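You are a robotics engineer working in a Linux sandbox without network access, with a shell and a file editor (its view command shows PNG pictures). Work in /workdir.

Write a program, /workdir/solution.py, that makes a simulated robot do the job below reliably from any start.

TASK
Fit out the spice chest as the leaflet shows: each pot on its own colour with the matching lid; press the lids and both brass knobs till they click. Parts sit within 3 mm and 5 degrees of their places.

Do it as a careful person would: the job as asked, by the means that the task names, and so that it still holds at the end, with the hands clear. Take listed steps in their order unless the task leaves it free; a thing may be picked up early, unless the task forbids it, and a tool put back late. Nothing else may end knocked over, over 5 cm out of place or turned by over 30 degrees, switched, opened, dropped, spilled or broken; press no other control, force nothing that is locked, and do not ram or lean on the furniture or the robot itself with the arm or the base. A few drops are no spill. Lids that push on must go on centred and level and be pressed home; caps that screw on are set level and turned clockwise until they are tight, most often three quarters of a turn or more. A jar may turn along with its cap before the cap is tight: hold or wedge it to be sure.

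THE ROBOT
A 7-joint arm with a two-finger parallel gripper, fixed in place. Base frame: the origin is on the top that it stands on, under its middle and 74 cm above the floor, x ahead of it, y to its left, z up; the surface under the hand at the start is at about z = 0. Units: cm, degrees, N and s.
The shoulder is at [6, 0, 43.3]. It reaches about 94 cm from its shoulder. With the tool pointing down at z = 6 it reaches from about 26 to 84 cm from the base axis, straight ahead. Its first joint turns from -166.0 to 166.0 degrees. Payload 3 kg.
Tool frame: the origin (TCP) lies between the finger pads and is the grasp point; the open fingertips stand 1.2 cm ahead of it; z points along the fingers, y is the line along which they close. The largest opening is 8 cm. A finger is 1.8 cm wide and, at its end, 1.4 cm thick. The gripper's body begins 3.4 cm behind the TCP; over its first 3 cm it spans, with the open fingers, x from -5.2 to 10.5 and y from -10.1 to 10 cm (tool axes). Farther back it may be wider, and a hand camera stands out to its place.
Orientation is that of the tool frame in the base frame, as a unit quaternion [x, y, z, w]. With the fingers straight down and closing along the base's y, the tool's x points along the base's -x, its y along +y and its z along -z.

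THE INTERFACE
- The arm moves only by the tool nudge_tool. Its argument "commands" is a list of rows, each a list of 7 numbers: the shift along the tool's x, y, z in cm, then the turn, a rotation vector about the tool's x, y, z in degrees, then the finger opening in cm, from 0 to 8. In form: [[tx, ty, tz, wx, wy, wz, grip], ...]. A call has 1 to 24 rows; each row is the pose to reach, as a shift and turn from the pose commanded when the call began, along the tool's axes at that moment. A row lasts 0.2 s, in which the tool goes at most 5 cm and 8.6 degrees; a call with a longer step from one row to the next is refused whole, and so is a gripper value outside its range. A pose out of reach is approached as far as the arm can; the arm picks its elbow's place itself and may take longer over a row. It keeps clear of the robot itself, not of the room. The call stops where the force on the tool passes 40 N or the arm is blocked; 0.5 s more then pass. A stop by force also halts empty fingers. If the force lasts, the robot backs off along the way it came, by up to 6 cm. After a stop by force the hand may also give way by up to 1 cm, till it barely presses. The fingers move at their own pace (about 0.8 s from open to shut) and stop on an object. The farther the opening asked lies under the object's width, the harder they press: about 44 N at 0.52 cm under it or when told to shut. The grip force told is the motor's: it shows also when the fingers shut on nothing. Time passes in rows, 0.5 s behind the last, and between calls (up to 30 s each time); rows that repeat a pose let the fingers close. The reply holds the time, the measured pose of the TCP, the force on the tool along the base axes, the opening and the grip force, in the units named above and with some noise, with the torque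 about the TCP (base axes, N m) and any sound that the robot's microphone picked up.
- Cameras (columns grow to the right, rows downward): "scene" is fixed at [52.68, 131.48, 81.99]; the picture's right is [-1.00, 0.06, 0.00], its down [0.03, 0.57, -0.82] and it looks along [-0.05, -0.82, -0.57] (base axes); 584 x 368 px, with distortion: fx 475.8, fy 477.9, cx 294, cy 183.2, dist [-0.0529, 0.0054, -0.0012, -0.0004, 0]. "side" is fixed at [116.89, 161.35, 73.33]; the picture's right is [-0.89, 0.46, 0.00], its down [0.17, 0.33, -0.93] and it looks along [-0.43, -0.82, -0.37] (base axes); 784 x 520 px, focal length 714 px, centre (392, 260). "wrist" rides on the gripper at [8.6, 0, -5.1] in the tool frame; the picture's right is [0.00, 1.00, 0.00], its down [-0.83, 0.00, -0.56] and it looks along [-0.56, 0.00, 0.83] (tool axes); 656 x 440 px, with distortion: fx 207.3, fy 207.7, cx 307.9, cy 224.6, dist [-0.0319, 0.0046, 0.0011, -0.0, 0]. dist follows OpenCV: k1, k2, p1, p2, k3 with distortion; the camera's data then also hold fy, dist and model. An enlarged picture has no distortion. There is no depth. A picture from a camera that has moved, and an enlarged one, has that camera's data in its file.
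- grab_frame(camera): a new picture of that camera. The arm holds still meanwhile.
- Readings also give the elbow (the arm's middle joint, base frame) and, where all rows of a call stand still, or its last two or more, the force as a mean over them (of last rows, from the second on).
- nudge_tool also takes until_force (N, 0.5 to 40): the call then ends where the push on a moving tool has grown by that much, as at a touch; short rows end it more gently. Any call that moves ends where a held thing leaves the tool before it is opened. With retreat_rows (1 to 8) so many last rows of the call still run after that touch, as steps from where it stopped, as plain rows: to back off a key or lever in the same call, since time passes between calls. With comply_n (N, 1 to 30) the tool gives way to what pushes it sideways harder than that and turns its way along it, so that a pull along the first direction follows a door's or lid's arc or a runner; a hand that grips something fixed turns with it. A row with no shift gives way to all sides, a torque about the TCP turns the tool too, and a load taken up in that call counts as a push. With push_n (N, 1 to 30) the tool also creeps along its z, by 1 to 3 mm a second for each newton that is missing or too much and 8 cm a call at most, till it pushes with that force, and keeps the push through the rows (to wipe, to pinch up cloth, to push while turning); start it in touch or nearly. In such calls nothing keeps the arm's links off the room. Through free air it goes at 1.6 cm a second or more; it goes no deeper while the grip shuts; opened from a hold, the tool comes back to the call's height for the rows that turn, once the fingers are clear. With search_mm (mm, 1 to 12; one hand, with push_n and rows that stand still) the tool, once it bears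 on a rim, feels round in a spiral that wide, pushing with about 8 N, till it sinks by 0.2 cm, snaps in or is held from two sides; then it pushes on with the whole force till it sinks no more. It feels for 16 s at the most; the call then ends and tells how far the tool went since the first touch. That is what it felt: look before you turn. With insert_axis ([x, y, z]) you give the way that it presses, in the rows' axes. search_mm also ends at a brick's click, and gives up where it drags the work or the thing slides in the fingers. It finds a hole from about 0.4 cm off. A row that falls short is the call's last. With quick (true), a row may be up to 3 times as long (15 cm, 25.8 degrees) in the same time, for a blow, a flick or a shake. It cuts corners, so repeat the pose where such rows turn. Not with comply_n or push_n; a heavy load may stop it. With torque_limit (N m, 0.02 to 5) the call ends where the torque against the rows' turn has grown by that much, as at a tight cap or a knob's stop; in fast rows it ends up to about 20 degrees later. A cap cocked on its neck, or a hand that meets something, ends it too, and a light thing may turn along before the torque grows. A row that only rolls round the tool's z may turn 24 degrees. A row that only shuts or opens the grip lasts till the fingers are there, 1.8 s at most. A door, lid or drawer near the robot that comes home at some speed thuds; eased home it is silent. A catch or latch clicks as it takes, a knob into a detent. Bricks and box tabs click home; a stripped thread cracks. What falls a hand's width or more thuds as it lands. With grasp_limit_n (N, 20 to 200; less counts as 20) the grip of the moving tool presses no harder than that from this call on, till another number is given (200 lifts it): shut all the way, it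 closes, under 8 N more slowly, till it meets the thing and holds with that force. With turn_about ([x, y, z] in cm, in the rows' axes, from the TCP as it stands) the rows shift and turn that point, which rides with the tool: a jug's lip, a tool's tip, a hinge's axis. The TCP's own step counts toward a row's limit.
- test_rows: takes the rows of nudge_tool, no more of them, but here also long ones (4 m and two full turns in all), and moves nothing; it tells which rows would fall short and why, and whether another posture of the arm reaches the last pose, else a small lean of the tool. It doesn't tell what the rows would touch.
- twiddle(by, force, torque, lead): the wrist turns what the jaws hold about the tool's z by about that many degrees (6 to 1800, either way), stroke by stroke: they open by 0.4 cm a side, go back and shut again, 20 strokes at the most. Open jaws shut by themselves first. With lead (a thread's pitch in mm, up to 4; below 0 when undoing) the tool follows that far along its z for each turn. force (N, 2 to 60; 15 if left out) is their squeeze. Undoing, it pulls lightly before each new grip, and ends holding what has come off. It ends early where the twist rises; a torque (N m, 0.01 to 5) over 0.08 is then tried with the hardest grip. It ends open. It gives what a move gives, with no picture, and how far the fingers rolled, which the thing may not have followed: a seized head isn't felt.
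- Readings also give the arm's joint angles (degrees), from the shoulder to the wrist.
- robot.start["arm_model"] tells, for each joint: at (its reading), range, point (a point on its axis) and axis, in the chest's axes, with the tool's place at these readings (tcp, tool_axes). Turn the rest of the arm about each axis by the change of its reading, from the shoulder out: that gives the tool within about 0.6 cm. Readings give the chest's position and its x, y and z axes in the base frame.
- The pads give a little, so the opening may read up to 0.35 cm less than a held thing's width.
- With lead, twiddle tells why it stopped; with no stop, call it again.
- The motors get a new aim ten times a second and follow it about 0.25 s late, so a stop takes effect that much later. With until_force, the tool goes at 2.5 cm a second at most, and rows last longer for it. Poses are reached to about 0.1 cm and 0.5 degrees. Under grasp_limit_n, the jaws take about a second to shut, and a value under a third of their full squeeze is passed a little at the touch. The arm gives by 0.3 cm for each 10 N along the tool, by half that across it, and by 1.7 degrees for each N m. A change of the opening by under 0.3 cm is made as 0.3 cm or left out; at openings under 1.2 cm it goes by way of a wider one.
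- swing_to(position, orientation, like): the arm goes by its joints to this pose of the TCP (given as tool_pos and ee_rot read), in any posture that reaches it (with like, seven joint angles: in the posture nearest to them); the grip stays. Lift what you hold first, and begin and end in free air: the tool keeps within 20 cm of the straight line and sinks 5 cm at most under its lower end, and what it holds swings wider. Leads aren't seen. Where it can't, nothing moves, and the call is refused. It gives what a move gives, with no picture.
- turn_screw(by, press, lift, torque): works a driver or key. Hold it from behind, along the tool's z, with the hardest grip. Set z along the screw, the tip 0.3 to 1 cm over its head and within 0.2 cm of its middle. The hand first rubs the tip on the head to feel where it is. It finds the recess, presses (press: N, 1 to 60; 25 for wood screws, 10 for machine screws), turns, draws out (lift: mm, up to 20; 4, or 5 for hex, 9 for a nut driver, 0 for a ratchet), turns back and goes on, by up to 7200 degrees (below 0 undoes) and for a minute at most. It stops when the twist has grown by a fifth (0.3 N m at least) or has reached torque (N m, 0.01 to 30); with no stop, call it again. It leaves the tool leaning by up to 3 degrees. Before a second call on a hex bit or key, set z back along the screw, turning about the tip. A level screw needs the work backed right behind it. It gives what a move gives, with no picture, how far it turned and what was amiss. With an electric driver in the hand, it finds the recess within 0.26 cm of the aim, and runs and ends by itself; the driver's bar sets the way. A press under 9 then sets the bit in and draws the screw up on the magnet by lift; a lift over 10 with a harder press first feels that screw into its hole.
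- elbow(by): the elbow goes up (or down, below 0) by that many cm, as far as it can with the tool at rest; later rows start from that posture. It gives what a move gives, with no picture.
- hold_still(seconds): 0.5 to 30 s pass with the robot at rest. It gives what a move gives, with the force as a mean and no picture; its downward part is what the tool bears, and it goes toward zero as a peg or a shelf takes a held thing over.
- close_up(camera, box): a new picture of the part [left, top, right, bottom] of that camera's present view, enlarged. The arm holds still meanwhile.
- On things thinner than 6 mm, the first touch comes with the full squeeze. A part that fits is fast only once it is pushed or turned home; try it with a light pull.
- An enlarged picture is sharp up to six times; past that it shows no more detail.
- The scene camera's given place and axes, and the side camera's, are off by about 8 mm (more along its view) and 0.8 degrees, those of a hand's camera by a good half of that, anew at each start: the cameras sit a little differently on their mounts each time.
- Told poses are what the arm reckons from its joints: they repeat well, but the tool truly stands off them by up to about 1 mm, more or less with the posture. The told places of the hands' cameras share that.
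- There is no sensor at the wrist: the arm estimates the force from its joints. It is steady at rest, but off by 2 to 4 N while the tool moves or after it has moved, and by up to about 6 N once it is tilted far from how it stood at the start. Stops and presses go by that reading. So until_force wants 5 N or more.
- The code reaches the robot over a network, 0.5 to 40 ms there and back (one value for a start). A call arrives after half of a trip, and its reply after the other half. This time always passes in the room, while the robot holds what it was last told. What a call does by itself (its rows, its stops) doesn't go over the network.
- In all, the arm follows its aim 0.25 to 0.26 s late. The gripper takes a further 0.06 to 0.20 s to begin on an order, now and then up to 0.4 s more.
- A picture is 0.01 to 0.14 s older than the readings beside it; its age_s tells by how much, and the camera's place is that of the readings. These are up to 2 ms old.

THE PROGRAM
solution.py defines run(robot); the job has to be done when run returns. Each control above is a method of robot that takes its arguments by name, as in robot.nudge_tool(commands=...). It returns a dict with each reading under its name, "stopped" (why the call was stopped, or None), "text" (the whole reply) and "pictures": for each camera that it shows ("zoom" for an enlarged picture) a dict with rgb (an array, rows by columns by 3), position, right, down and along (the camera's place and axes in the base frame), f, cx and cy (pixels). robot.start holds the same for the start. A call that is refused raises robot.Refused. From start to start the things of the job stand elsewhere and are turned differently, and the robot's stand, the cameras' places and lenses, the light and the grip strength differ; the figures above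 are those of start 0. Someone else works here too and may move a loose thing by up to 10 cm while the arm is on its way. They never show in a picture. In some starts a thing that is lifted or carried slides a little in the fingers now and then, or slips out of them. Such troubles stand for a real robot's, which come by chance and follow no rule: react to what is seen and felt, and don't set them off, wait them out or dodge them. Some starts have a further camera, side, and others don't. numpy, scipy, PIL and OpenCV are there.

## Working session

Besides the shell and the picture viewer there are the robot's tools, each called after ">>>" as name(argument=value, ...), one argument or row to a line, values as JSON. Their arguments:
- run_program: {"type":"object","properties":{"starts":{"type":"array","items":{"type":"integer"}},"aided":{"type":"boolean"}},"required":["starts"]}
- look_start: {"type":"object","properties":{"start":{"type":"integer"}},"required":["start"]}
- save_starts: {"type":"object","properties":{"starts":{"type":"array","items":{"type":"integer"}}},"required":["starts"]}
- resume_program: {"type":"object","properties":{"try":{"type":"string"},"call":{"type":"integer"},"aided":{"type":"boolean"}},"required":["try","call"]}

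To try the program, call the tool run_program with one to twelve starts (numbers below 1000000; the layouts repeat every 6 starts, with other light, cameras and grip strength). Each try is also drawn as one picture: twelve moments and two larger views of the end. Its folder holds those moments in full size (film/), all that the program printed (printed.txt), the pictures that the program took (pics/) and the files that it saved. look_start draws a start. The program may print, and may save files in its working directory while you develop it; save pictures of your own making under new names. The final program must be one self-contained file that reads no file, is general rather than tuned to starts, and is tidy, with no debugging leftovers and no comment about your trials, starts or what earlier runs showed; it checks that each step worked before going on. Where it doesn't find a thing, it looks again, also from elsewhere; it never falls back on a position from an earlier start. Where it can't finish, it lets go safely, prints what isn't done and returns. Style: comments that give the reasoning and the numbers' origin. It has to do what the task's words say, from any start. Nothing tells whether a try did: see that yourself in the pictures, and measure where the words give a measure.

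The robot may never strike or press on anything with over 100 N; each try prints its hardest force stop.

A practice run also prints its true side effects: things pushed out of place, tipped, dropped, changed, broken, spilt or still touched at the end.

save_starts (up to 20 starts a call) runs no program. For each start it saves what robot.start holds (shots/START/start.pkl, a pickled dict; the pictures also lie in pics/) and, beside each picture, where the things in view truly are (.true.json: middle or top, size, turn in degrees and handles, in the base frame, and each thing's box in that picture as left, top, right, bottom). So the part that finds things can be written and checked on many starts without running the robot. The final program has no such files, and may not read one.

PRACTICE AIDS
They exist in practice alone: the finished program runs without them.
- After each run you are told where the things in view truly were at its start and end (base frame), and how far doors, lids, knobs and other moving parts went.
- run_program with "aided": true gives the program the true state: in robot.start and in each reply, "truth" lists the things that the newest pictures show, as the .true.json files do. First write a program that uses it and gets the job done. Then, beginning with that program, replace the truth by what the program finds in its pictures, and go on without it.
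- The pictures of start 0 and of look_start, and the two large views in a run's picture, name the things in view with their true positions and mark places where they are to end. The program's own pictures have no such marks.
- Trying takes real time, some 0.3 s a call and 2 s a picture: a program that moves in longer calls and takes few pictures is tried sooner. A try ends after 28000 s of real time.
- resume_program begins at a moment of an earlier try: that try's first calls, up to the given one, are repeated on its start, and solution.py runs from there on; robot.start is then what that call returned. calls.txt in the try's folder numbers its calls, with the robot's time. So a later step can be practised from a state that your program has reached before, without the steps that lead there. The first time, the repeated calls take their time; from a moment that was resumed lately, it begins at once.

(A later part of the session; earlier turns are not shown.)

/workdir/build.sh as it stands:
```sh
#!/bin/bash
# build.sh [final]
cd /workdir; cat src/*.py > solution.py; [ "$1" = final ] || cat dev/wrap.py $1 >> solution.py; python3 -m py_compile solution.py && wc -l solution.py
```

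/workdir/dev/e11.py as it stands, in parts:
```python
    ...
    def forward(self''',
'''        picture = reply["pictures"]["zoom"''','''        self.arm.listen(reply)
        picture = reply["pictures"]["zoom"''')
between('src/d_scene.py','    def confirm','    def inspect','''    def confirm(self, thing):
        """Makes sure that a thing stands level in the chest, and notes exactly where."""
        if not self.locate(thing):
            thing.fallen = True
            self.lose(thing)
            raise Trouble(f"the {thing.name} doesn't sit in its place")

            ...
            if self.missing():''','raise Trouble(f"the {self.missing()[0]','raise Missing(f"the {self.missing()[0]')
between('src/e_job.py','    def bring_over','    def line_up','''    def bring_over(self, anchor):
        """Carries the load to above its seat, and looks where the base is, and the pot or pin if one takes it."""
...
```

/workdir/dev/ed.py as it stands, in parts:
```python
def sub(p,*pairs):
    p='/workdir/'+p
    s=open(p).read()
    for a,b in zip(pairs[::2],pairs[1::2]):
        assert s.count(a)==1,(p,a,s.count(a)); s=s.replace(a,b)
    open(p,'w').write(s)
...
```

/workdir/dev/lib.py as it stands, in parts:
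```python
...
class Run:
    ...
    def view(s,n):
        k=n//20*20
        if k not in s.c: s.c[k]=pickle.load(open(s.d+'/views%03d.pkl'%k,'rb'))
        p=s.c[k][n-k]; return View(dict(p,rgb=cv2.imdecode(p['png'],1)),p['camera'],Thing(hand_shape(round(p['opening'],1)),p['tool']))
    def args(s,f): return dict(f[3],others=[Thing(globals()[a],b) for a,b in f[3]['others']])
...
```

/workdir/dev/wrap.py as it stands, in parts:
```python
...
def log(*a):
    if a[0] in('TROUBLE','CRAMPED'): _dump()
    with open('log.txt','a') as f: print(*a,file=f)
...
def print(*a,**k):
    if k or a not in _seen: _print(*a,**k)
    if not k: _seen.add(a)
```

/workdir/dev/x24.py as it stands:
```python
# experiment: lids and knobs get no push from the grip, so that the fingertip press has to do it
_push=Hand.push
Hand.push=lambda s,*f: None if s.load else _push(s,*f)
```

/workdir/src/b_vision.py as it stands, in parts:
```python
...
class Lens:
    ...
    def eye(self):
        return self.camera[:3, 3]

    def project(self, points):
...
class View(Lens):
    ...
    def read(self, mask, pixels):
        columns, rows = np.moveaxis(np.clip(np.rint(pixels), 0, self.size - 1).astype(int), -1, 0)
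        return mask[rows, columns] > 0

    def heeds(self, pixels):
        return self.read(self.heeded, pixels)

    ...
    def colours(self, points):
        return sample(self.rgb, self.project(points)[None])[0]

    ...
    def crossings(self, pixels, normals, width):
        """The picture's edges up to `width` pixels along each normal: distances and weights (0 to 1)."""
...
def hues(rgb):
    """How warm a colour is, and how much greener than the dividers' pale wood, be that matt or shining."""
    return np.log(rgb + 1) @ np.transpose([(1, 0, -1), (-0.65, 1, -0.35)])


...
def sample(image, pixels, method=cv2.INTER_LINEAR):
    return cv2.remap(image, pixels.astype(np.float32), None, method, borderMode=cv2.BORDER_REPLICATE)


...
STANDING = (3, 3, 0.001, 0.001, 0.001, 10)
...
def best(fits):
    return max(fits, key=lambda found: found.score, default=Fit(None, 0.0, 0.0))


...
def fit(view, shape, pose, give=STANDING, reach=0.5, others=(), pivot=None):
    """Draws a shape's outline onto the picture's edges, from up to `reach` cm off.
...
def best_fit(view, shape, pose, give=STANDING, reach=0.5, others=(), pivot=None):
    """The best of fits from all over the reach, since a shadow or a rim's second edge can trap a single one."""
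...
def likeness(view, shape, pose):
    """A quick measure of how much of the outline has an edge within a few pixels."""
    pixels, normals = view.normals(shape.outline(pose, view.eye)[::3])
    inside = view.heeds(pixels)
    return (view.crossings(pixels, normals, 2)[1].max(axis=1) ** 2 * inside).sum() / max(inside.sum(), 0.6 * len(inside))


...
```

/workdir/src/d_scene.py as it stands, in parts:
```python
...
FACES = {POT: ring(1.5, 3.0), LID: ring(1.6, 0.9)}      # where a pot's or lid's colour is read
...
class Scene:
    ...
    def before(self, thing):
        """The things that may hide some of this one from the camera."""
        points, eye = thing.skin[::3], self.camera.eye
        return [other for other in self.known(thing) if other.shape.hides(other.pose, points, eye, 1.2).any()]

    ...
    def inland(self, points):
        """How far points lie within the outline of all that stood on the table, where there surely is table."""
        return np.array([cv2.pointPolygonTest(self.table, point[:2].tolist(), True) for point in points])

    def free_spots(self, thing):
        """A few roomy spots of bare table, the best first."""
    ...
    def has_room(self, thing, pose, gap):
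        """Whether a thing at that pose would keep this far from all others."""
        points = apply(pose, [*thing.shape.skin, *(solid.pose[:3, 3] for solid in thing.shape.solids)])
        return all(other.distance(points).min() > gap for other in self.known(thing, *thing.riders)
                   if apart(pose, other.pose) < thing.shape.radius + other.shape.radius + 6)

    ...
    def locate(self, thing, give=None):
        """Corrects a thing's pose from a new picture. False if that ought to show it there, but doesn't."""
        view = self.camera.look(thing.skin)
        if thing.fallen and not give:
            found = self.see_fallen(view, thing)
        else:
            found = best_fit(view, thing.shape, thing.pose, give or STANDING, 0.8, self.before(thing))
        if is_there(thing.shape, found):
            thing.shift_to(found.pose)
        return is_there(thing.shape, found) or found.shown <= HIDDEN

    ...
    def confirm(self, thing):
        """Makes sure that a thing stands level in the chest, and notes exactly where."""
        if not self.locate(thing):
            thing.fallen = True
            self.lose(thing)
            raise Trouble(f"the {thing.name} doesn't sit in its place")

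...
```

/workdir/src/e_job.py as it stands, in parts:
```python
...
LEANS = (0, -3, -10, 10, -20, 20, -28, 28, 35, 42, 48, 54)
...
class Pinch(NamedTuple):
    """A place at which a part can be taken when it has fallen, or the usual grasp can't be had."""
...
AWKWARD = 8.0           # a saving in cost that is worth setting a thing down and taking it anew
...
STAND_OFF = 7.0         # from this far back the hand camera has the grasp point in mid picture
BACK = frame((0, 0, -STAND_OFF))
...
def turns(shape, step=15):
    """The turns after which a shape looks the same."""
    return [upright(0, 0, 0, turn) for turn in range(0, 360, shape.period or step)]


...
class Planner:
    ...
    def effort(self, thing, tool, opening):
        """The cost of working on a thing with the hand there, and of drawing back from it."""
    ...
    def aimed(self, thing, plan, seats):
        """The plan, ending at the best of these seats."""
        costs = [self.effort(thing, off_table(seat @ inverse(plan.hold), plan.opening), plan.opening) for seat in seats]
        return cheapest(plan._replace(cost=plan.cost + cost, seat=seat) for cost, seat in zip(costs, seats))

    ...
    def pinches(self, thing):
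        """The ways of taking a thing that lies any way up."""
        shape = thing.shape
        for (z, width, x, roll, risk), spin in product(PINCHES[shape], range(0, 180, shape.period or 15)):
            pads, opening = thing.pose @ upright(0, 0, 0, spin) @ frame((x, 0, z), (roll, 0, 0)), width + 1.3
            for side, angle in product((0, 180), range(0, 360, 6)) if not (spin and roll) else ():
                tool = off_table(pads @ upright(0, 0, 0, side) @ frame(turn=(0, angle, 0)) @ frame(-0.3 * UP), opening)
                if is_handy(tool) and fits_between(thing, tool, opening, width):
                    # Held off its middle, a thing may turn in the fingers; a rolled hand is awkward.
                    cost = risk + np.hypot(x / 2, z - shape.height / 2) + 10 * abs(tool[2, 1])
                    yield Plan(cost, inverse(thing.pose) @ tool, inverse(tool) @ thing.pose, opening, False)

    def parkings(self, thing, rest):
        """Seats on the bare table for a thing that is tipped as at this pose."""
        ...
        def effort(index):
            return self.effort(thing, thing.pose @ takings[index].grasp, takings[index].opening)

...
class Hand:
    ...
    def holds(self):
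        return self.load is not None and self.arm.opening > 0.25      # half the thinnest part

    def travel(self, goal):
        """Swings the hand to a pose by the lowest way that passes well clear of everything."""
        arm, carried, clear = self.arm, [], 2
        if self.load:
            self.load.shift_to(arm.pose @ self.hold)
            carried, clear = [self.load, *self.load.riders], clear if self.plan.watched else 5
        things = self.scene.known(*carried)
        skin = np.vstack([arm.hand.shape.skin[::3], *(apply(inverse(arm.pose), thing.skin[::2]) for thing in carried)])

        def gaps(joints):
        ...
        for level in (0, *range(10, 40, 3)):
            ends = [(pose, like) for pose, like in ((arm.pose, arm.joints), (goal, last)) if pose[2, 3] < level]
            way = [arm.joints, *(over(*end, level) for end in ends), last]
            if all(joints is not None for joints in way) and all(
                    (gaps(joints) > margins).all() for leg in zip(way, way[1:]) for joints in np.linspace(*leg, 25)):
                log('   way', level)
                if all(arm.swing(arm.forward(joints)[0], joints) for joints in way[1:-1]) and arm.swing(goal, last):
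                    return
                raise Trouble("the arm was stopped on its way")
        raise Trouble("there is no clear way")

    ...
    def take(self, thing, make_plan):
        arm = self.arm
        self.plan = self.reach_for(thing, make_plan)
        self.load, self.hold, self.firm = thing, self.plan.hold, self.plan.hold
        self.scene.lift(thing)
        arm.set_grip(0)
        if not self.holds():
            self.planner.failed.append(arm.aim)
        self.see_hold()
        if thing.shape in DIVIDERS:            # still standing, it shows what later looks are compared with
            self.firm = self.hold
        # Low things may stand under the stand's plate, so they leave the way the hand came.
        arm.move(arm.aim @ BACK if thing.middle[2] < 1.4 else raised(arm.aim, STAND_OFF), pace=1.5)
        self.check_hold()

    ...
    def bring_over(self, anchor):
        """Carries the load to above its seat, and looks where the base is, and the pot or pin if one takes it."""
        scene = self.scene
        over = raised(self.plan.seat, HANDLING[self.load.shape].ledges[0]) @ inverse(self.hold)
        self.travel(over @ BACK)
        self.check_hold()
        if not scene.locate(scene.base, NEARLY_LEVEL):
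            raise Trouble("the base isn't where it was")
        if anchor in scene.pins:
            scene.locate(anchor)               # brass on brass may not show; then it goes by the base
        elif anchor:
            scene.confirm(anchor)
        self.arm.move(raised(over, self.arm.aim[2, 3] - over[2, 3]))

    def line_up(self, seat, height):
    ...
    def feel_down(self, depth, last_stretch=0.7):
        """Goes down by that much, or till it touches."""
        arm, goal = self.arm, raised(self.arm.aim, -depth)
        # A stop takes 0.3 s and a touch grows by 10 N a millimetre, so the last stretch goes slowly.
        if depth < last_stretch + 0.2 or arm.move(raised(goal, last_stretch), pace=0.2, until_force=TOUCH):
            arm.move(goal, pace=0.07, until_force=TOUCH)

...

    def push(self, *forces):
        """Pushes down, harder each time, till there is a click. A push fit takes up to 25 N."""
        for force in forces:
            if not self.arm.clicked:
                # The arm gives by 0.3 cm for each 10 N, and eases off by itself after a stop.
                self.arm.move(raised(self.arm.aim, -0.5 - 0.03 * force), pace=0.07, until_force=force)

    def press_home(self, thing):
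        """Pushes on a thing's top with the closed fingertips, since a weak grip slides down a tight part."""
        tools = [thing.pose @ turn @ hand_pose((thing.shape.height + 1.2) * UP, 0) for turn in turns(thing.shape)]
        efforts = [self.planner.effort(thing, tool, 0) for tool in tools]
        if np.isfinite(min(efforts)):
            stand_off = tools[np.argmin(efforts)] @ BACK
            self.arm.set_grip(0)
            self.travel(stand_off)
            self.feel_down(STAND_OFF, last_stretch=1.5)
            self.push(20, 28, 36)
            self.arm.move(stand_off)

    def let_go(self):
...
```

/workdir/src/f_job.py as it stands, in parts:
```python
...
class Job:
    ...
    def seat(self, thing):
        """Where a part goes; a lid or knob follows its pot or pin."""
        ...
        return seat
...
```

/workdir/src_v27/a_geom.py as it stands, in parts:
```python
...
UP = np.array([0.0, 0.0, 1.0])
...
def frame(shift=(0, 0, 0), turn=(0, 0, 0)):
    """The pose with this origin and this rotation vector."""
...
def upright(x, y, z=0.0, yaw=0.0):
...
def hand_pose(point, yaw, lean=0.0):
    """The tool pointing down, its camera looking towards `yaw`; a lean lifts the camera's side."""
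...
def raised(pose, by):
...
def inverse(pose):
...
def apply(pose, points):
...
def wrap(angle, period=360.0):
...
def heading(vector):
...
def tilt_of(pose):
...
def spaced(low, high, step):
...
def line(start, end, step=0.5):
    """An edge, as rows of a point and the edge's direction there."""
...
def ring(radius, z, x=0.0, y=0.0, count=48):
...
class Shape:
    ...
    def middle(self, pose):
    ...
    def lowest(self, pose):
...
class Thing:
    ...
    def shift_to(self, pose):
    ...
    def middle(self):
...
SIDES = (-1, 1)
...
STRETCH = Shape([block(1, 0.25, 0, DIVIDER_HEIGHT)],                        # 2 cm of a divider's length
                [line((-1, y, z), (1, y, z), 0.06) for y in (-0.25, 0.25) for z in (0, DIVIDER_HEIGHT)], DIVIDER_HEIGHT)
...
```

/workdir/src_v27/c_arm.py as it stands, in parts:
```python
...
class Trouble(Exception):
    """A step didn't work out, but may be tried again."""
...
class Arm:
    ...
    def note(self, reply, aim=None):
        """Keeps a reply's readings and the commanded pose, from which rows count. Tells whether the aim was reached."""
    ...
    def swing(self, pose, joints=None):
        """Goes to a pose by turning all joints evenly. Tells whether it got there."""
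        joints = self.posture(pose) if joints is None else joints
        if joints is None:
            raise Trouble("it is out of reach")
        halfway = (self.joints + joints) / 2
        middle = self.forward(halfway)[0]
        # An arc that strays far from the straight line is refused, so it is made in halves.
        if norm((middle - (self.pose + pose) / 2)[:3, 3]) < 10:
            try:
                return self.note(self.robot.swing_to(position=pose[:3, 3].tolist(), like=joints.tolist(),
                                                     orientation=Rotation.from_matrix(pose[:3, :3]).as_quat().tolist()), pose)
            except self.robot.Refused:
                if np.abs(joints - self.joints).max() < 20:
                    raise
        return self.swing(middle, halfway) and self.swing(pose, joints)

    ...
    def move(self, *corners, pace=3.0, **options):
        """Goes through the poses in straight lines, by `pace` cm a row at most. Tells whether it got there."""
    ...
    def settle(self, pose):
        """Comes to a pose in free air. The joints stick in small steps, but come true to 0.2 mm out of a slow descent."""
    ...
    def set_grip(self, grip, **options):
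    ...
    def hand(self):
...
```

View /workdir/pics/a.png

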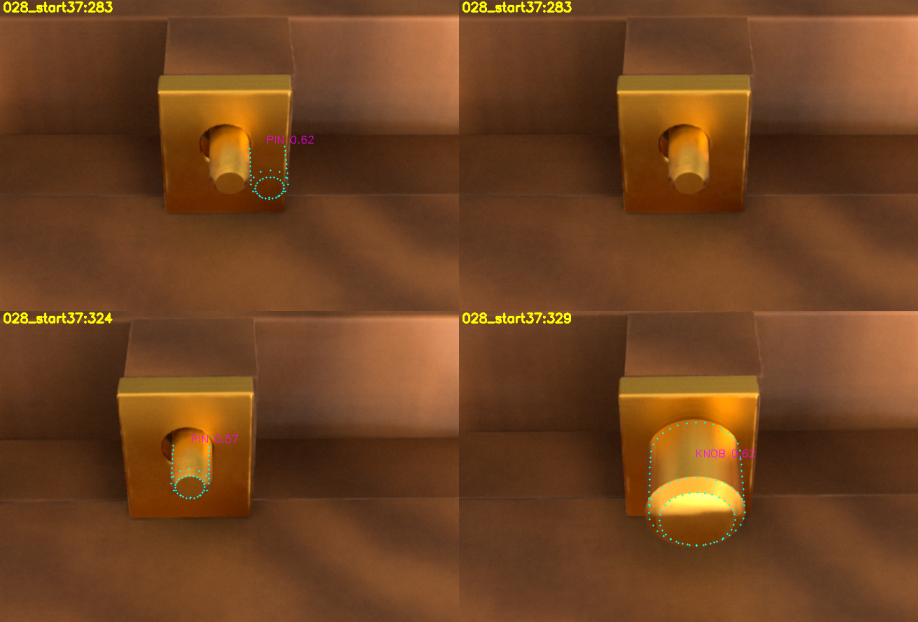

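```bash
cd /workdir && cat dev/ed.py && cat > /tmp/e.py <<'E'
import sys; sys.path.insert(0,'/workdir/dev')
from ed import *
sub('src/d_scene.py','''            found = best_fit(view, thing.shape, thing.pose, give or STANDING, 0.8, self.before(thing))
''','''            reach = 0.8 * min(1, thing.shape.radius)       # from farther off, a thin thing's one side passes for its other
            found = best_fit(view, thing.shape, thing.pose, give or STANDING, reach, self.before(thing))
''')
sub('src/e_job.py','''        if anchor in scene.pins:
            scene.locate(anchor)               # brass on brass may not show; then it goes by the base
        elif anchor:
''','''        if anchor in scene.pins:
            # Brass on brass may not show; then it goes by the chest.
            if not scene.locate(anchor) and not scene.locate(scene.cover):
                raise Trouble("the chest isn't where it was")
        elif anchor:
''',
'''        tools = [thing.pose @ turn @ hand_pose((thing.shape.height + 1.2) * UP, 0) for turn in turns(thing.shape)]
        efforts = [self.planner.effort(thing, tool, 0) for tool in tools]
        if np.isfinite(min(efforts)):
            stand_off = tools[np.argmin(efforts)] @ BACK
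            self.arm.set_grip(0)
            self.travel(stand_off)
            self.feel_down(STAND_OFF, last_stretch=1.5)
            self.push(20, 28, 36)
            self.arm.move(stand_off)
''','''        tools = [thing.pose @ turn @ hand_pose(thing.shape.height * UP, 0, lean) @ frame(-1.2 * UP)
                 for lean in LEANS if abs(lean) <= 20 for turn in turns(thing.shape)]
        efforts = [self.planner.effort(thing, tool, 0) + (180 - tilt_of(tool)) / 2 for tool in tools]
        if np.isfinite(min(efforts)):
            tool = tools[np.argmin(efforts)]
            self.arm.set_grip(0)
            self.travel(tool @ BACK)
            self.arm.settle(raised(tool, 1.5))
            self.feel_down(1.5, last_stretch=1.5)
            self.push(16, 28, 36, pace=0.035)  # fingertips give less than a grip does
            self.arm.move(tool @ BACK)
''',
'''    def push(self, *forces):''','''    def push(self, *forces, pace=0.07):''',
'''0.03 * force), pace=0.07, until_force=force)''','''0.03 * force), pace=pace, until_force=force)''',
'''    def travel(self, goal):
''','''    def feel_hold(self):
        if self.load and not self.holds():
            raise Trouble("it slipped out of the fingers")

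    def travel(self, goal):
''',
'''                    return
                raise Trouble("the arm was stopped on its way")''','''                    return
                self.feel_hold()
                raise Trouble("the arm was stopped on its way")''',
'''        if not self.holds():
            raise Trouble("it slipped out of the fingers")
        thing.shift_to(tool @ self.firm)''','''        self.feel_hold()
        thing.shift_to(tool @ self.firm)''',
'''        if not self.holds():
            raise Trouble("it slipped out of the fingers")
        self.let_go()''','''        self.feel_hold()
        self.let_go()''')
E
python3 /tmp/e.py; cat src/*.py | grep -v "^ *log(" | awk 'length>120' | wc -l; cat src/*.py | grep -v "^ *log(" | awk '{print length}' | sort -n | tail -3; cat src/*.py | grep -c "log("; cat src/*.py | grep "log(" | grep -v "np.log\|^ *log("; ./build.sh dev/x24.py
```

```text
def sub(p,*pairs):
    p='/workdir/'+p
    s=open(p).read()
    for a,b in zip(pairs[::2],pairs[1::2]):
        assert s.count(a)==1,(p,a,s.count(a)); s=s.replace(a,b)
    open(p,'w').write(s)
def between(p,a,b,new):
    p='/workdir/'+p
    s=open(p).read(); i=s.index(a); j=s.index(b,i+1) if b else len(s)
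    open(p,'w').write(s[:i]+new+s[j:])
25
126
128
130
20
1994 solution.py
```

>>> run_program(
  starts=[37,28],
  aided=true,
)

```text
start 37: the program ran to its end; ended at 469 s after 353 calls; force stops 0; side effects: none; picture: runs/029_start37/film.png
truly, at the start (base frame, cm): teak chest base middle [40.4, -20.5, 3.0], turned -179.0 degrees; long divider middle [21.1, -41.3, 2.1], turned -178.0 degrees; short divider middle [20.7, -33.3, 2.1], turned -178.0 degrees; short divider middle [20.9, -37.3, 2.1], turned -178.0 degrees; brown spice pot middle [78.9, -31.6, 2.5], turned -164.0 degrees; red spice pot middle [69.9, -31.3, 2.5], turned -166.0 degrees; yellow spice pot middle [56.0, -3.0, 2.5], turned -161.0 degrees; green spice pot middle [60.8, -16.1, 2.5], turned 178.0 degrees; black spice pot middle [68.7, -9.9, 2.5], turned -179.0 degrees; chest cover middle [50.7, -38.2, 3.9], turned 180.0 degrees; white spice pot middle [79.6, -15.2, 2.5], turned 153.0 degrees; red pot lid middle [17.1, -6.3, 1.1], turned -171.0 degrees; brown pot lid middle [28.5, -5.9, 1.1], turned 174.0 degrees; white pot lid middle [10.6, -27.4, 1.1], turned -167.0 degrees; green pot lid middle [17.7, -14.6, 1.1], turned -143.0 degrees; black pot lid middle [20.8, -23.9, 1.1], turned -174.0 degrees
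truly, at the end (base frame, cm): teak chest base middle [40.4, -20.5, 3.0], turned -179.0 degrees; long divider middle [40.4, -20.5, 3.6], turned 1.0 degrees; short divider middle [37.2, -20.6, 3.6], turned 91.0 degrees; short divider middle [43.7, -20.4, 3.6], turned -89.0 degrees; brown spice pot middle [34.1, -24.0, 4.5], turned 17.0 degrees; red spice pot middle [47.1, -23.6, 4.5], turned 180.0 degrees; yellow spice pot middle [40.6, -23.8, 4.5], turned 156.0 degrees; green spice pot middle [40.5, -17.2, 4.5], turned -166.0 degrees; black spice pot middle [33.9, -17.5, 4.5], turned 123.0 degrees; chest cover middle [50.7, -38.2, 3.9], turned 180.0 degrees; white spice pot middle [47.0, -17.1, 4.5], turned 168.0 degrees; red pot lid middle [17.1, -6.3, 1.1], turned -171.0 degrees; brown pot lid middle [34.0, -24.0, 7.6], turned 160.0 degrees; white pot lid middle [10.6, -27.4, 1.1], turned -167.0 degrees; green pot lid middle [17.7, -14.6, 1.1], turned -143.0 degrees; black pot lid middle [20.8, -23.9, 1.1], turned -174.0 degrees
TypeError: <lambda>() got an unexpected keyword argument 'pace'

start 28: the program ran to its end; ended at 539 s after 429 calls; force stops 0; side effects: sc lid brown is still touched; picture: runs/029_start28/film.png
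truly, at the start (base frame, cm): teak chest base middle [48.8, 20.3, 3.0], turned -135.0 degrees; long divider middle [42.1, -13.3, 2.1], turned -145.0 degrees; short divider middle [37.5, -6.7, 2.1], turned -145.0 degrees; short divider middle [39.8, -10.0, 2.1], turned -145.0 degrees; brown spice pot middle [77.8, 45.1, 2.5], turned -119.0 degrees; red spice pot middle [73.4, 36.3, 2.5], turned -104.0 degrees; yellow spice pot middle [53.1, 41.7, 2.5], turned -144.0 degrees; green spice pot middle [59.4, 38.0, 2.5], turned -135.0 degrees; black spice pot middle [67.0, 41.4, 2.5], turned -138.0 degrees; chest cover middle [63.3, 10.5, 3.9], turned -139.0 degrees; white spice pot middle [64.1, 50.7, 2.5], turned -133.0 degrees; red pot lid middle [18.6, 14.1, 1.1], turned -167.0 degrees; brown pot lid middle [35.6, 26.8, 1.1], turned -168.0 degrees; white pot lid middle [32.6, 0.2, 1.1], turned -130.0 degrees; green pot lid middle [24.9, 3.2, 1.1], turned -113.0 degrees; black pot lid middle [39.3, 4.2, 1.1], turned -132.0 degrees
truly, at the end (base frame, cm): teak chest base middle [48.8, 20.3, 3.0], turned -135.0 degrees; long divider middle [48.8, 20.3, 3.6], turned -135.0 degrees; short divider middle [51.1, 22.6, 3.6], turned -45.0 degrees; short divider middle [46.5, 18.1, 3.6], turned -45.0 degrees; brown spice pot middle [46.5, 13.5, 4.5], turned 61.0 degrees; red spice pot middle [55.8, 22.7, 4.5], turned -134.0 degrees; yellow spice pot middle [51.1, 18.1, 4.5], turned 156.0 degrees; green spice pot middle [46.5, 22.7, 4.5], turned -120.0 degrees; black spice pot middle [41.9, 18.1, 4.5], turned -79.0 degrees; chest cover middle [63.3, 10.5, 3.9], turned -139.0 degrees; white spice pot middle [51.1, 27.3, 4.5], turned -133.0 degrees; red pot lid middle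 [18.6, 14.1, 1.1], turned -167.0 degrees; brown pot lid middle [46.6, 13.5, 7.6], turned -78.0 degrees; white pot lid middle [32.6, 0.2, 1.1], turned -130.0 degrees; green pot lid middle [24.9, 3.2, 1.1], turned -113.0 degrees; black pot lid middle [39.3, 4.2, 1.1], turned -132.0 degrees
long divider: it has slid in the fingers
TypeError: <lambda>() got an unexpected keyword argument 'pace'
```

```bash
cd /workdir && sed -i 's/lambda s,\*f: None if s.load else _push(s,\*f)/lambda s,*f,**k: None if s.load else _push(s,*f,**k)/' dev/x24.py && cat dev/x24.py && ./build.sh dev/x24.py; grep -n . src/*.py | grep -v ": *log(" | awk -F: '{l=$0; sub(/^[^:]*:[^:]*:/,"",l); if (length(l)>120) print}'
```

```text
# experiment: lids and knobs get no push from the grip, so that the fingertip press has to do it
_push=Hand.push
Hand.push=lambda s,*f,**k: None if s.load else _push(s,*f,**k)
1994 solution.py
src/a_geom.py:300:        edges += [line((-half, y, 0), (half, y, 0), 0.6)] + [line((half * s, y, 0), (half * s, y, z), 0.3) for s in SIDES]
src/a_geom.py:357:             [ring(0.43, 0, count=16), ring(0.9, 0, count=32), ring(0.9, 1.55, count=32), ring(0.7, 1.75, count=32)], 1.55,
src/b_vision.py:135:    """Whether a fit shows a thing where it was. One with straight sides meets half its edges even when slid along them."""
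src/b_vision.py:199:        return (view.eye - middle + (points - view.eye) * (view.eye[2] - middle[2]) / (view.eye[2] - points[:, 2:]))[:, :2]
src/b_vision.py:226:    """Rows of (contrast, x, y, index): the shifts of one of the poses at which a patch stands out from even surroundings."""
src/b_vision.py:237:        inner, outer = (sample(tone, view.project(shifts[:, None] + apply(pose, points))) for points in (inside, outside))
src/b_vision.py:281:        poses = [upright(0, 0, 0, yaw) @ lie for yaw in np.arange(0, shape.period or (1 if abs(lie[2, 2]) > 0.99 else 360), step)]
src/b_vision.py:312:        """The strongest change of tone along the faces at that edge: mostly over 0.4 at a notch, under 0.25 on plain wood."""
src/b_vision.py:341:    return (view.crossings(pixels, normals, 2)[1].max(axis=1) ** 2 * inside).sum() / max(inside.sum(), 0.6 * len(inside))
src/b_vision.py:397:    pose = best(fit(far_view, STRETCH, end @ upright(0, 0, 0, yaw) @ upright(-near, 0) @ far_part, (0.001,) * 5 + (1,), 0.2,
src/b_vision.py:400:    (eye_x, _, eye_z), (pads_x, _, pads_z) = apply(inverse(pose @ top), [eye, apply(far_view.hand.pose, (-1.5, 0, -0.2))])
src/c_arm.py:82:        """How awkward a pose is. With the elbow nearly shut or the forearm twisted, the arm drifts into odd postures."""
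src/c_arm.py:100:                                                     orientation=Rotation.from_matrix(pose[:3, :3]).as_quat().tolist()), pose)
src/c_arm.py:123:        """Comes to a pose in free air. The joints stick in small steps, but come true to 0.2 mm out of a slow descent."""
src/c_arm.py:198:            # A view is good to 0.4 mm, the camera's told pose to some 5 mm and half a degree, the table's height to 1 mm.
src/d_scene.py:184:            self.woods.append(np.median(hues(view.colours(apply(pose, line((-6, 0, 2.4), (6, 0, 2.4))[:, :3]))), axis=0))
src/d_scene.py:205:        """Fits a thing that may lie any way up. Most parts look much alike when turned over, so earlier looks count too."""
src/d_scene.py:302:            reach = 0.8 * min(1, thing.shape.radius)       # from farther off, a thin thing's one side passes for its other
src/d_scene.py:333:        for thing in [thing for thing in self.fitted if thing.shape in FACES and thing not in closed and top is self.base]:
src/e_job.py:41:           + [Pinch(1.6, 3.2, x, 90 + askew, abs(askew) / 4) for x in spaced(-9, 9, 1.5) for askew in spaced(-26, 26, 13)]}
src/e_job.py:89:    pads = ([(x, side * (width / 2 - 0.3), z) for x in (-0.7, 0, 0.7) for z in spaced(-0.4, 1.1, 0.3)] for side in SIDES)
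src/e_job.py:186:        seats = [spot @ upright(0, 0, 0, yaw) @ rest for spot in self.scene.free_spots(thing) for yaw in range(0, 360, 30)]
src/e_job.py:193:                and self.effort(thing, hand_pose(shape.middle(seat) + 1.5 * UP, heading(seat[:, 2]), 52), 6) < AWKWARD] or seats
src/e_job.py:455:                plan = self.planner.aimed(thing, self.plan._replace(cost=0), self.planner.parkings(thing, self.plan.seat))
src/f_job.py:42:        """Whether a pot, open or under its lid, stands off its spot. Slots and pins leave the other parts no such play."""
```

>>> run_program(
  starts=[37,28],
  aided=true,
)

```text
start 37: the program ran to its end; ended at 1159 s after 750 calls; force stops 2, the hardest at 42 N; side effects: none; picture: runs/030_start37/film.png
truly, at the start (base frame, cm): teak chest base middle [40.4, -20.5, 3.0], turned -179.0 degrees; long divider middle [21.1, -41.3, 2.1], turned -178.0 degrees; short divider middle [20.7, -33.3, 2.1], turned -178.0 degrees; short divider middle [20.9, -37.3, 2.1], turned -178.0 degrees; brown spice pot middle [78.9, -31.6, 2.5], turned -164.0 degrees; red spice pot middle [69.9, -31.3, 2.5], turned -166.0 degrees; yellow spice pot middle [56.0, -3.0, 2.5], turned -161.0 degrees; green spice pot middle [60.8, -16.1, 2.5], turned 178.0 degrees; black spice pot middle [68.7, -9.9, 2.5], turned -179.0 degrees; chest cover middle [50.7, -38.2, 3.9], turned 180.0 degrees; white spice pot middle [79.6, -15.2, 2.5], turned 153.0 degrees; red pot lid middle [17.1, -6.3, 1.1], turned -171.0 degrees; brown pot lid middle [28.5, -5.9, 1.1], turned 174.0 degrees; white pot lid middle [10.6, -27.4, 1.1], turned -167.0 degrees; green pot lid middle [17.7, -14.6, 1.1], turned -143.0 degrees; black pot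 lid middle [20.8, -23.9, 1.1], turned -174.0 degrees
truly, at the end (base frame, cm): teak chest base middle [40.4, -20.5, 3.0], turned -179.0 degrees; long divider middle [40.5, -20.5, 3.6], turned -179.0 degrees; short divider middle [37.2, -20.6, 3.6], turned 91.0 degrees; short divider middle [43.7, -20.4, 3.6], turned -89.0 degrees; brown spice pot middle [34.0, -23.9, 4.5], turned 18.0 degrees; red spice pot middle [47.0, -23.6, 4.5], turned -180.0 degrees; yellow spice pot middle [40.6, -23.8, 4.5], turned 156.0 degrees; green spice pot middle [40.4, -17.3, 4.5], turned -166.0 degrees; black spice pot middle [33.8, -17.4, 4.5], turned 122.0 degrees; chest cover middle [40.5, -20.6, 8.1], turned -179.0 degrees; white spice pot middle [46.9, -17.1, 4.5], turned 169.0 degrees; red pot lid middle [47.0, -23.6, 7.5], turned 160.0 degrees; brown pot lid middle [34.0, -24.0, 7.6], turned 160.0 degrees; white pot lid middle [46.9, -17.1, 7.6], turned -106.0 degrees; green pot lid middle [40.4, -17.3, 7.5], turned -113.0 degrees; black pot lid middle [33.8, -17.4, 7.5], turned 173.0 degrees
The spice chest is fitted out.

start 28: the program ran to its end; ended at 1412 s after 857 calls; force stops 0; side effects: none; picture: runs/030_start28/film.png
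truly, at the start (base frame, cm): teak chest base middle [48.8, 20.3, 3.0], turned -135.0 degrees; long divider middle [42.1, -13.3, 2.1], turned -145.0 degrees; short divider middle [37.5, -6.7, 2.1], turned -145.0 degrees; short divider middle [39.8, -10.0, 2.1], turned -145.0 degrees; brown spice pot middle [77.8, 45.1, 2.5], turned -119.0 degrees; red spice pot middle [73.4, 36.3, 2.5], turned -104.0 degrees; yellow spice pot middle [53.1, 41.7, 2.5], turned -144.0 degrees; green spice pot middle [59.4, 38.0, 2.5], turned -135.0 degrees; black spice pot middle [67.0, 41.4, 2.5], turned -138.0 degrees; chest cover middle [63.3, 10.5, 3.9], turned -139.0 degrees; white spice pot middle [64.1, 50.7, 2.5], turned -133.0 degrees; red pot lid middle [18.6, 14.1, 1.1], turned -167.0 degrees; brown pot lid middle [35.6, 26.8, 1.1], turned -168.0 degrees; white pot lid middle [32.6, 0.2, 1.1], turned -130.0 degrees; green pot lid middle [24.9, 3.2, 1.1], turned -113.0 degrees; black pot lid middle [39.3, 4.2, 1.1], turned -132.0 degrees
truly, at the end (base frame, cm): teak chest base middle [48.8, 20.3, 3.0], turned -135.0 degrees; long divider middle [48.8, 20.3, 3.6], turned -135.0 degrees; short divider middle [51.1, 22.6, 3.6], turned -45.0 degrees; short divider middle [46.5, 18.0, 3.6], turned -45.0 degrees; brown spice pot middle [46.5, 13.5, 4.5], turned 61.0 degrees; red spice pot middle [55.8, 22.7, 4.5], turned -135.0 degrees; yellow spice pot middle [51.2, 18.1, 4.5], turned 156.0 degrees; green spice pot middle [46.6, 22.8, 4.5], turned 11.0 degrees; black spice pot middle [41.9, 18.1, 4.5], turned -79.0 degrees; chest cover middle [48.9, 20.3, 8.1], turned -135.0 degrees; white spice pot middle [51.1, 27.2, 4.5], turned -149.0 degrees; red pot lid middle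 [55.8, 22.7, 7.5], turned -167.0 degrees; brown pot lid middle [46.5, 13.5, 7.5], turned -78.0 degrees; white pot lid middle [51.1, 27.2, 7.5], turned -97.0 degrees; green pot lid middle [46.6, 22.8, 7.5], turned -84.0 degrees; black pot lid middle [41.9, 18.1, 7.5], turned -147.0 degrees
green pot: it slipped out of the fingers
The spice chest is fitted out.
```

```bash
cd /workdir && for s in 37 28; do grep -c "'snap'" runs/030_start$s/log.txt; done; cat > /tmp/e.py <<'E'
import sys; sys.path.insert(0,'/workdir/dev')
from ed import *
sub('src/a_geom.py',
'''        edges += [line((-half, y, 0), (half, y, 0), 0.6)] + [line((half * s, y, 0), (half * s, y, z), 0.3) for s in SIDES]
''','''        edges += [line((-half, y, 0), (half, y, 0), 0.6)]
        edges += [line((half * s, y, 0), (half * s, y, z), 0.3) for s in SIDES]
''',
'''ring(0.7, 1.75, count=32)], 1.55,
             patch=''','''ring(0.7, 1.75, count=32)],
             1.55, patch=''')
sub('src/b_vision.py',
'''    """Whether a fit shows a thing where it was. One with straight sides meets half its edges even when slid along them."""
''','''    """Whether a fit shows a thing where it was. Straight sides meet half their edges even when slid along."""
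''',
'''        return (view.eye - middle + (points - view.eye) * (view.eye[2] - middle[2]) / (view.eye[2] - points[:, 2:]))[:, :2]
''','''        eye = view.eye
        return (eye - middle + (points - eye) * (eye[2] - middle[2]) / (eye[2] - points[:, 2:]))[:, :2]
''',
'''the shifts of one of the poses at which a patch stands out from even surroundings."""''','''the shifts of one of the poses at which a patch stands out on even ground."""''',
'''        inner, outer = (sample(tone, view.project(shifts[:, None] + apply(pose, points))) for points in (inside, outside))
''','''        inner, outer = (sample(tone, view.project(shifts[:, None] + apply(pose, points)))
                        for points in (inside, outside))
''',
'''        poses = [upright(0, 0, 0, yaw) @ lie for yaw in np.arange(0, shape.period or (1 if abs(lie[2, 2]) > 0.99 else 360), step)]
''','''        period = shape.period or (1 if abs(lie[2, 2]) > 0.99 else 360)     # on end, a round thing has no heading
        poses = [upright(0, 0, 0, yaw) @ lie for yaw in np.arange(0, period, step)]
''',
'''"""The strongest change of tone along the faces at that edge: mostly over 0.4 at a notch, under 0.25 on plain wood."""''',
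'''"""The strongest change of tone along that edge: mostly over 0.4 at a notch, under 0.25 on plain wood."""''',
'''    inside = view.heeds(pixels)
    return (view.crossings(pixels, normals, 2)[1].max(axis=1) ** 2 * inside).sum() / max(inside.sum(), 0.6 * len(inside))
''','''    inside, met = view.heeds(pixels), view.crossings(pixels, normals, 2)[1].max(axis=1)
    return (met ** 2 * inside).sum() / max(inside.sum(), 0.6 * len(inside))
''',
'''    pose = best(fit(far_view, STRETCH, end @ upright(0, 0, 0, yaw) @ upright(-near, 0) @ far_part, (0.001,) * 5 + (1,), 0.2,
                    pivot=end) for yaw in (0, -0.7, 0.7, -1.4, 1.4)).pose @ inverse(far_part)
''','''    swung = [end @ upright(0, 0, 0, yaw) @ upright(-near, 0) @ far_part for yaw in (0, -0.7, 0.7, -1.4, 1.4)]
    seen = best(fit(far_view, STRETCH, start, (0.001,) * 5 + (1,), 0.2, pivot=end) for start in swung)
    pose = seen.pose @ inverse(far_part)
''',
'''    (eye_x, _, eye_z), (pads_x, _, pads_z) = apply(inverse(pose @ top), [eye, apply(far_view.hand.pose, (-1.5, 0, -0.2))])
''','''    behind_pads = apply(far_view.hand.pose, (-1.5, 0, -0.2))
    (eye_x, _, eye_z), (pads_x, _, pads_z) = apply(inverse(pose @ top), [eye, behind_pads])
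''')
sub('src/c_arm.py',
'''"""How awkward a pose is. With the elbow nearly shut or the forearm twisted, the arm drifts into odd postures."""''',
'''"""How awkward a pose is: a nearly shut elbow or a twisted forearm lets the arm drift into odd postures."""''',
'''            try:
                return self.note(self.robot.swing_to(position=pose[:3, 3].tolist(), like=joints.tolist(),
                                                     orientation=Rotation.from_matrix(pose[:3, :3]).as_quat().tolist()), pose)
''','''            place, turn = pose[:3, 3].tolist(), Rotation.from_matrix(pose[:3, :3]).as_quat().tolist()
            try:
                return self.note(self.robot.swing_to(position=place, orientation=turn, like=joints.tolist()), pose)
''',
'''"""Comes to a pose in free air. The joints stick in small steps, but come true to 0.2 mm out of a slow descent."""''',
'''"""Comes to a pose in free air. The joints stick in small steps, but a slow descent ends true to 0.2 mm."""''',
'''# A view is good to 0.4 mm, the camera's told pose to some 5 mm and half a degree, the table's height to 1 mm.''',
'''# A view is good to 0.4 mm, the camera's told pose to 5 mm and half a degree, the table's height to 1 mm.''')
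sub('src/d_scene.py',
'''            self.woods.append(np.median(hues(view.colours(apply(pose, line((-6, 0, 2.4), (6, 0, 2.4))[:, :3]))), axis=0))
''','''            face = apply(pose, line((-6, 0, 2.4), (6, 0, 2.4))[:, :3])
            self.woods.append(np.median(hues(view.colours(face)), axis=0))
''',
'''"""Fits a thing that may lie any way up. Most parts look much alike when turned over, so earlier looks count too."""''',
'''"""Fits a thing that may lie any way up. Parts look much alike when turned over, so earlier looks count too."""''',
'''            reach = 0.8 * min(1, thing.shape.radius)       # from farther off, a thin thing's one side passes for its other
''','''            reach = 0.8 * min(1, thing.shape.radius)       # else a thin thing's one side may pass for its other
''',
'''        for thing in [thing for thing in self.fitted if thing.shape in FACES and thing not in closed and top is self.base]:
            self.confirm(thing)
''','''        in_view = [thing for thing in self.fitted if thing.shape in FACES and thing not in closed and top is self.base]
        for thing in in_view:
            self.confirm(thing)
''')
sub('src/e_job.py',
'''           + [Pinch(1.6, 3.2, x, 90 + askew, abs(askew) / 4) for x in spaced(-9, 9, 1.5) for askew in spaced(-26, 26, 13)]}
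''','''           + [Pinch(1.6, 3.2, x, 90 + askew, abs(askew) / 4)
              for x in spaced(-9, 9, 1.5) for askew in spaced(-26, 26, 13)]}
''',
'''    pads = ([(x, side * (width / 2 - 0.3), z) for x in (-0.7, 0, 0.7) for z in spaced(-0.4, 1.1, 0.3)] for side in SIDES)
''','''    pads = ([(x, s * (width / 2 - 0.3), z) for x in (-0.7, 0, 0.7) for z in spaced(-0.4, 1.1, 0.3)] for s in SIDES)
''',
'''        shape = thing.shape
        rest = frame((*-shape.middle(rest)[:2], -shape.lowest(rest))) @ rest
        seats = [spot @ upright(0, 0, 0, yaw) @ rest for spot in self.scene.free_spots(thing) for yaw in range(0, 360, 30)]
        seats = [seat for seat in seats if self.scene.has_room(thing, seat, 2)]
        # Should it roll or topple, that is along its y axis, and there has to be table.
        seats = [seat for seat in seats if tilt_of(rest) > 80
                 and self.scene.inland(apply(seat, [(0, -10, 0), (0, 10, 0)])).min() > -3] or seats
        # What is left lying will be taken anew from the side of its top, so the hand needs room there.
        return [seat for seat in seats if tilt_of(rest) > 80
                and self.effort(thing, hand_pose(shape.middle(seat) + 1.5 * UP, heading(seat[:, 2]), 52), 6) < AWKWARD] or seats
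''','''        scene, shape = self.scene, thing.shape
        rest = frame((*-shape.middle(rest)[:2], -shape.lowest(rest))) @ rest
        seats = [spot @ upright(0, 0, 0, yaw) @ rest for spot in scene.free_spots(thing) for yaw in range(0, 360, 30)]
        seats = [seat for seat in seats if scene.has_room(thing, seat, 2)]
        if tilt_of(rest) <= 80:
            return seats
        # Should it roll or topple, that is along its y axis, and there has to be table.
        seats = [seat for seat in seats if scene.inland(apply(seat, [(0, -10, 0), (0, 10, 0)])).min() > -3] or seats
        # What is left lying will be taken anew from the side of its top, so the hand needs room there.
        tools = [hand_pose(shape.middle(seat) + 1.5 * UP, heading(seat[:, 2]), 52) for seat in seats]
        return [seat for seat, tool in zip(seats, tools) if self.effort(thing, tool, 6) < AWKWARD] or seats
''',
'''                plan = self.planner.aimed(thing, self.plan._replace(cost=0), self.planner.parkings(thing, self.plan.seat))
''','''                seats = self.planner.parkings(thing, self.plan.seat)
                plan = self.planner.aimed(thing, self.plan._replace(cost=0), seats)
''')
sub('src/f_job.py',
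'''"""Whether a pot, open or under its lid, stands off its spot. Slots and pins leave the other parts no such play."""''',
'''"""Whether a pot, open or under its lid, stands off its spot. Slots and pins leave other parts no such play."""''')
E
python3 /tmp/e.py; cat > build.sh <<'E'
#!/bin/bash
# build.sh [final | experiment.py]
cd /workdir
if [ "$1" = final ]; then cat src/*.py | grep -v "^ *log(" > solution.py; else cat src/*.py dev/wrap.py $1 > solution.py; fi
python3 -m py_compile solution.py && wc -l solution.py
E
./build.sh final; awk 'length>120{print FILENAME":"FNR": "length}' solution.py; grep -n "log(" solution.py | grep -v np.log; grep -n -i "trial\|start [0-9]\|debug\|\.n\b" solution.py
python3 - <<'E'
import ast,re,collections
s=open('/workdir/solution.py').read(); t=ast.parse(s)
words=collections.Counter()
for n in ast.walk(t):
    if isinstance(n,ast.Name) and isinstance(n.ctx,ast.Load): words[n.id]+=1
    if isinstance(n,ast.Attribute) and isinstance(n.ctx,ast.Load): words[n.attr]+=1
for n in ast.walk(t):
    nm=n.name if isinstance(n,(ast.FunctionDef,ast.ClassDef)) else n.id if isinstance(n,ast.Name) and isinstance(n.ctx,ast.Store) else n.attr if isinstance(n,ast.Attribute) and isinstance(n.ctx,ast.Store) else (n.asname or n.name) if isinstance(n,ast.alias) else None
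    if nm and not words[nm] and nm!='_': print('unused',nm,getattr(n,'lineno',0))
for f in ast.walk(t):
    if isinstance(f,ast.FunctionDef):
        ld={n.id for n in ast.walk(f) if isinstance(n,ast.Name) and isinstance(n.ctx,ast.Load)}
        st={n.id for n in ast.walk(f) if isinstance(n,ast.Name) and isinstance(n.ctx,ast.Store)}|{a.arg for a in f.args.args}
        if st-ld-{'_','self'}: print('local',f.name,st-ld-{'_','self'})
import builtins,symtable
g={x.get_name() for x in symtable.symtable(s,'s','exec').get_symbols() if x.is_assigned() or x.is_imported()}
def walk(tb):
    for x in tb.get_symbols():
        if x.is_global() and x.get_name() not in g and not hasattr(builtins,x.get_name()): print('undefined',x.get_name(),tb.get_name())
    for c in tb.get_children(): walk(c)
walk(symtable.symtable(s,'s','exec'))
E
cp -r src src_v31
```

```text
8
8
1916 solution.py
unused run 1909
```

```bash
cd /workdir && ./build.sh final && md5sum solution.py && tail -12 solution.py
```

```text
1916 solution.py
c198529113c187c7c2991fc022b2be1d  solution.py
        undone += [f"{thing.name} (no click)" for thing in self.silent]
        print("Not done: " + ", ".join(undone) if undone else "The spice chest is fitted out.")


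def run(robot):
    job = Job(robot)
    try:
        job.work()
    except Missing as missing:
        print(missing)
    job.leave()
    job.report()
```

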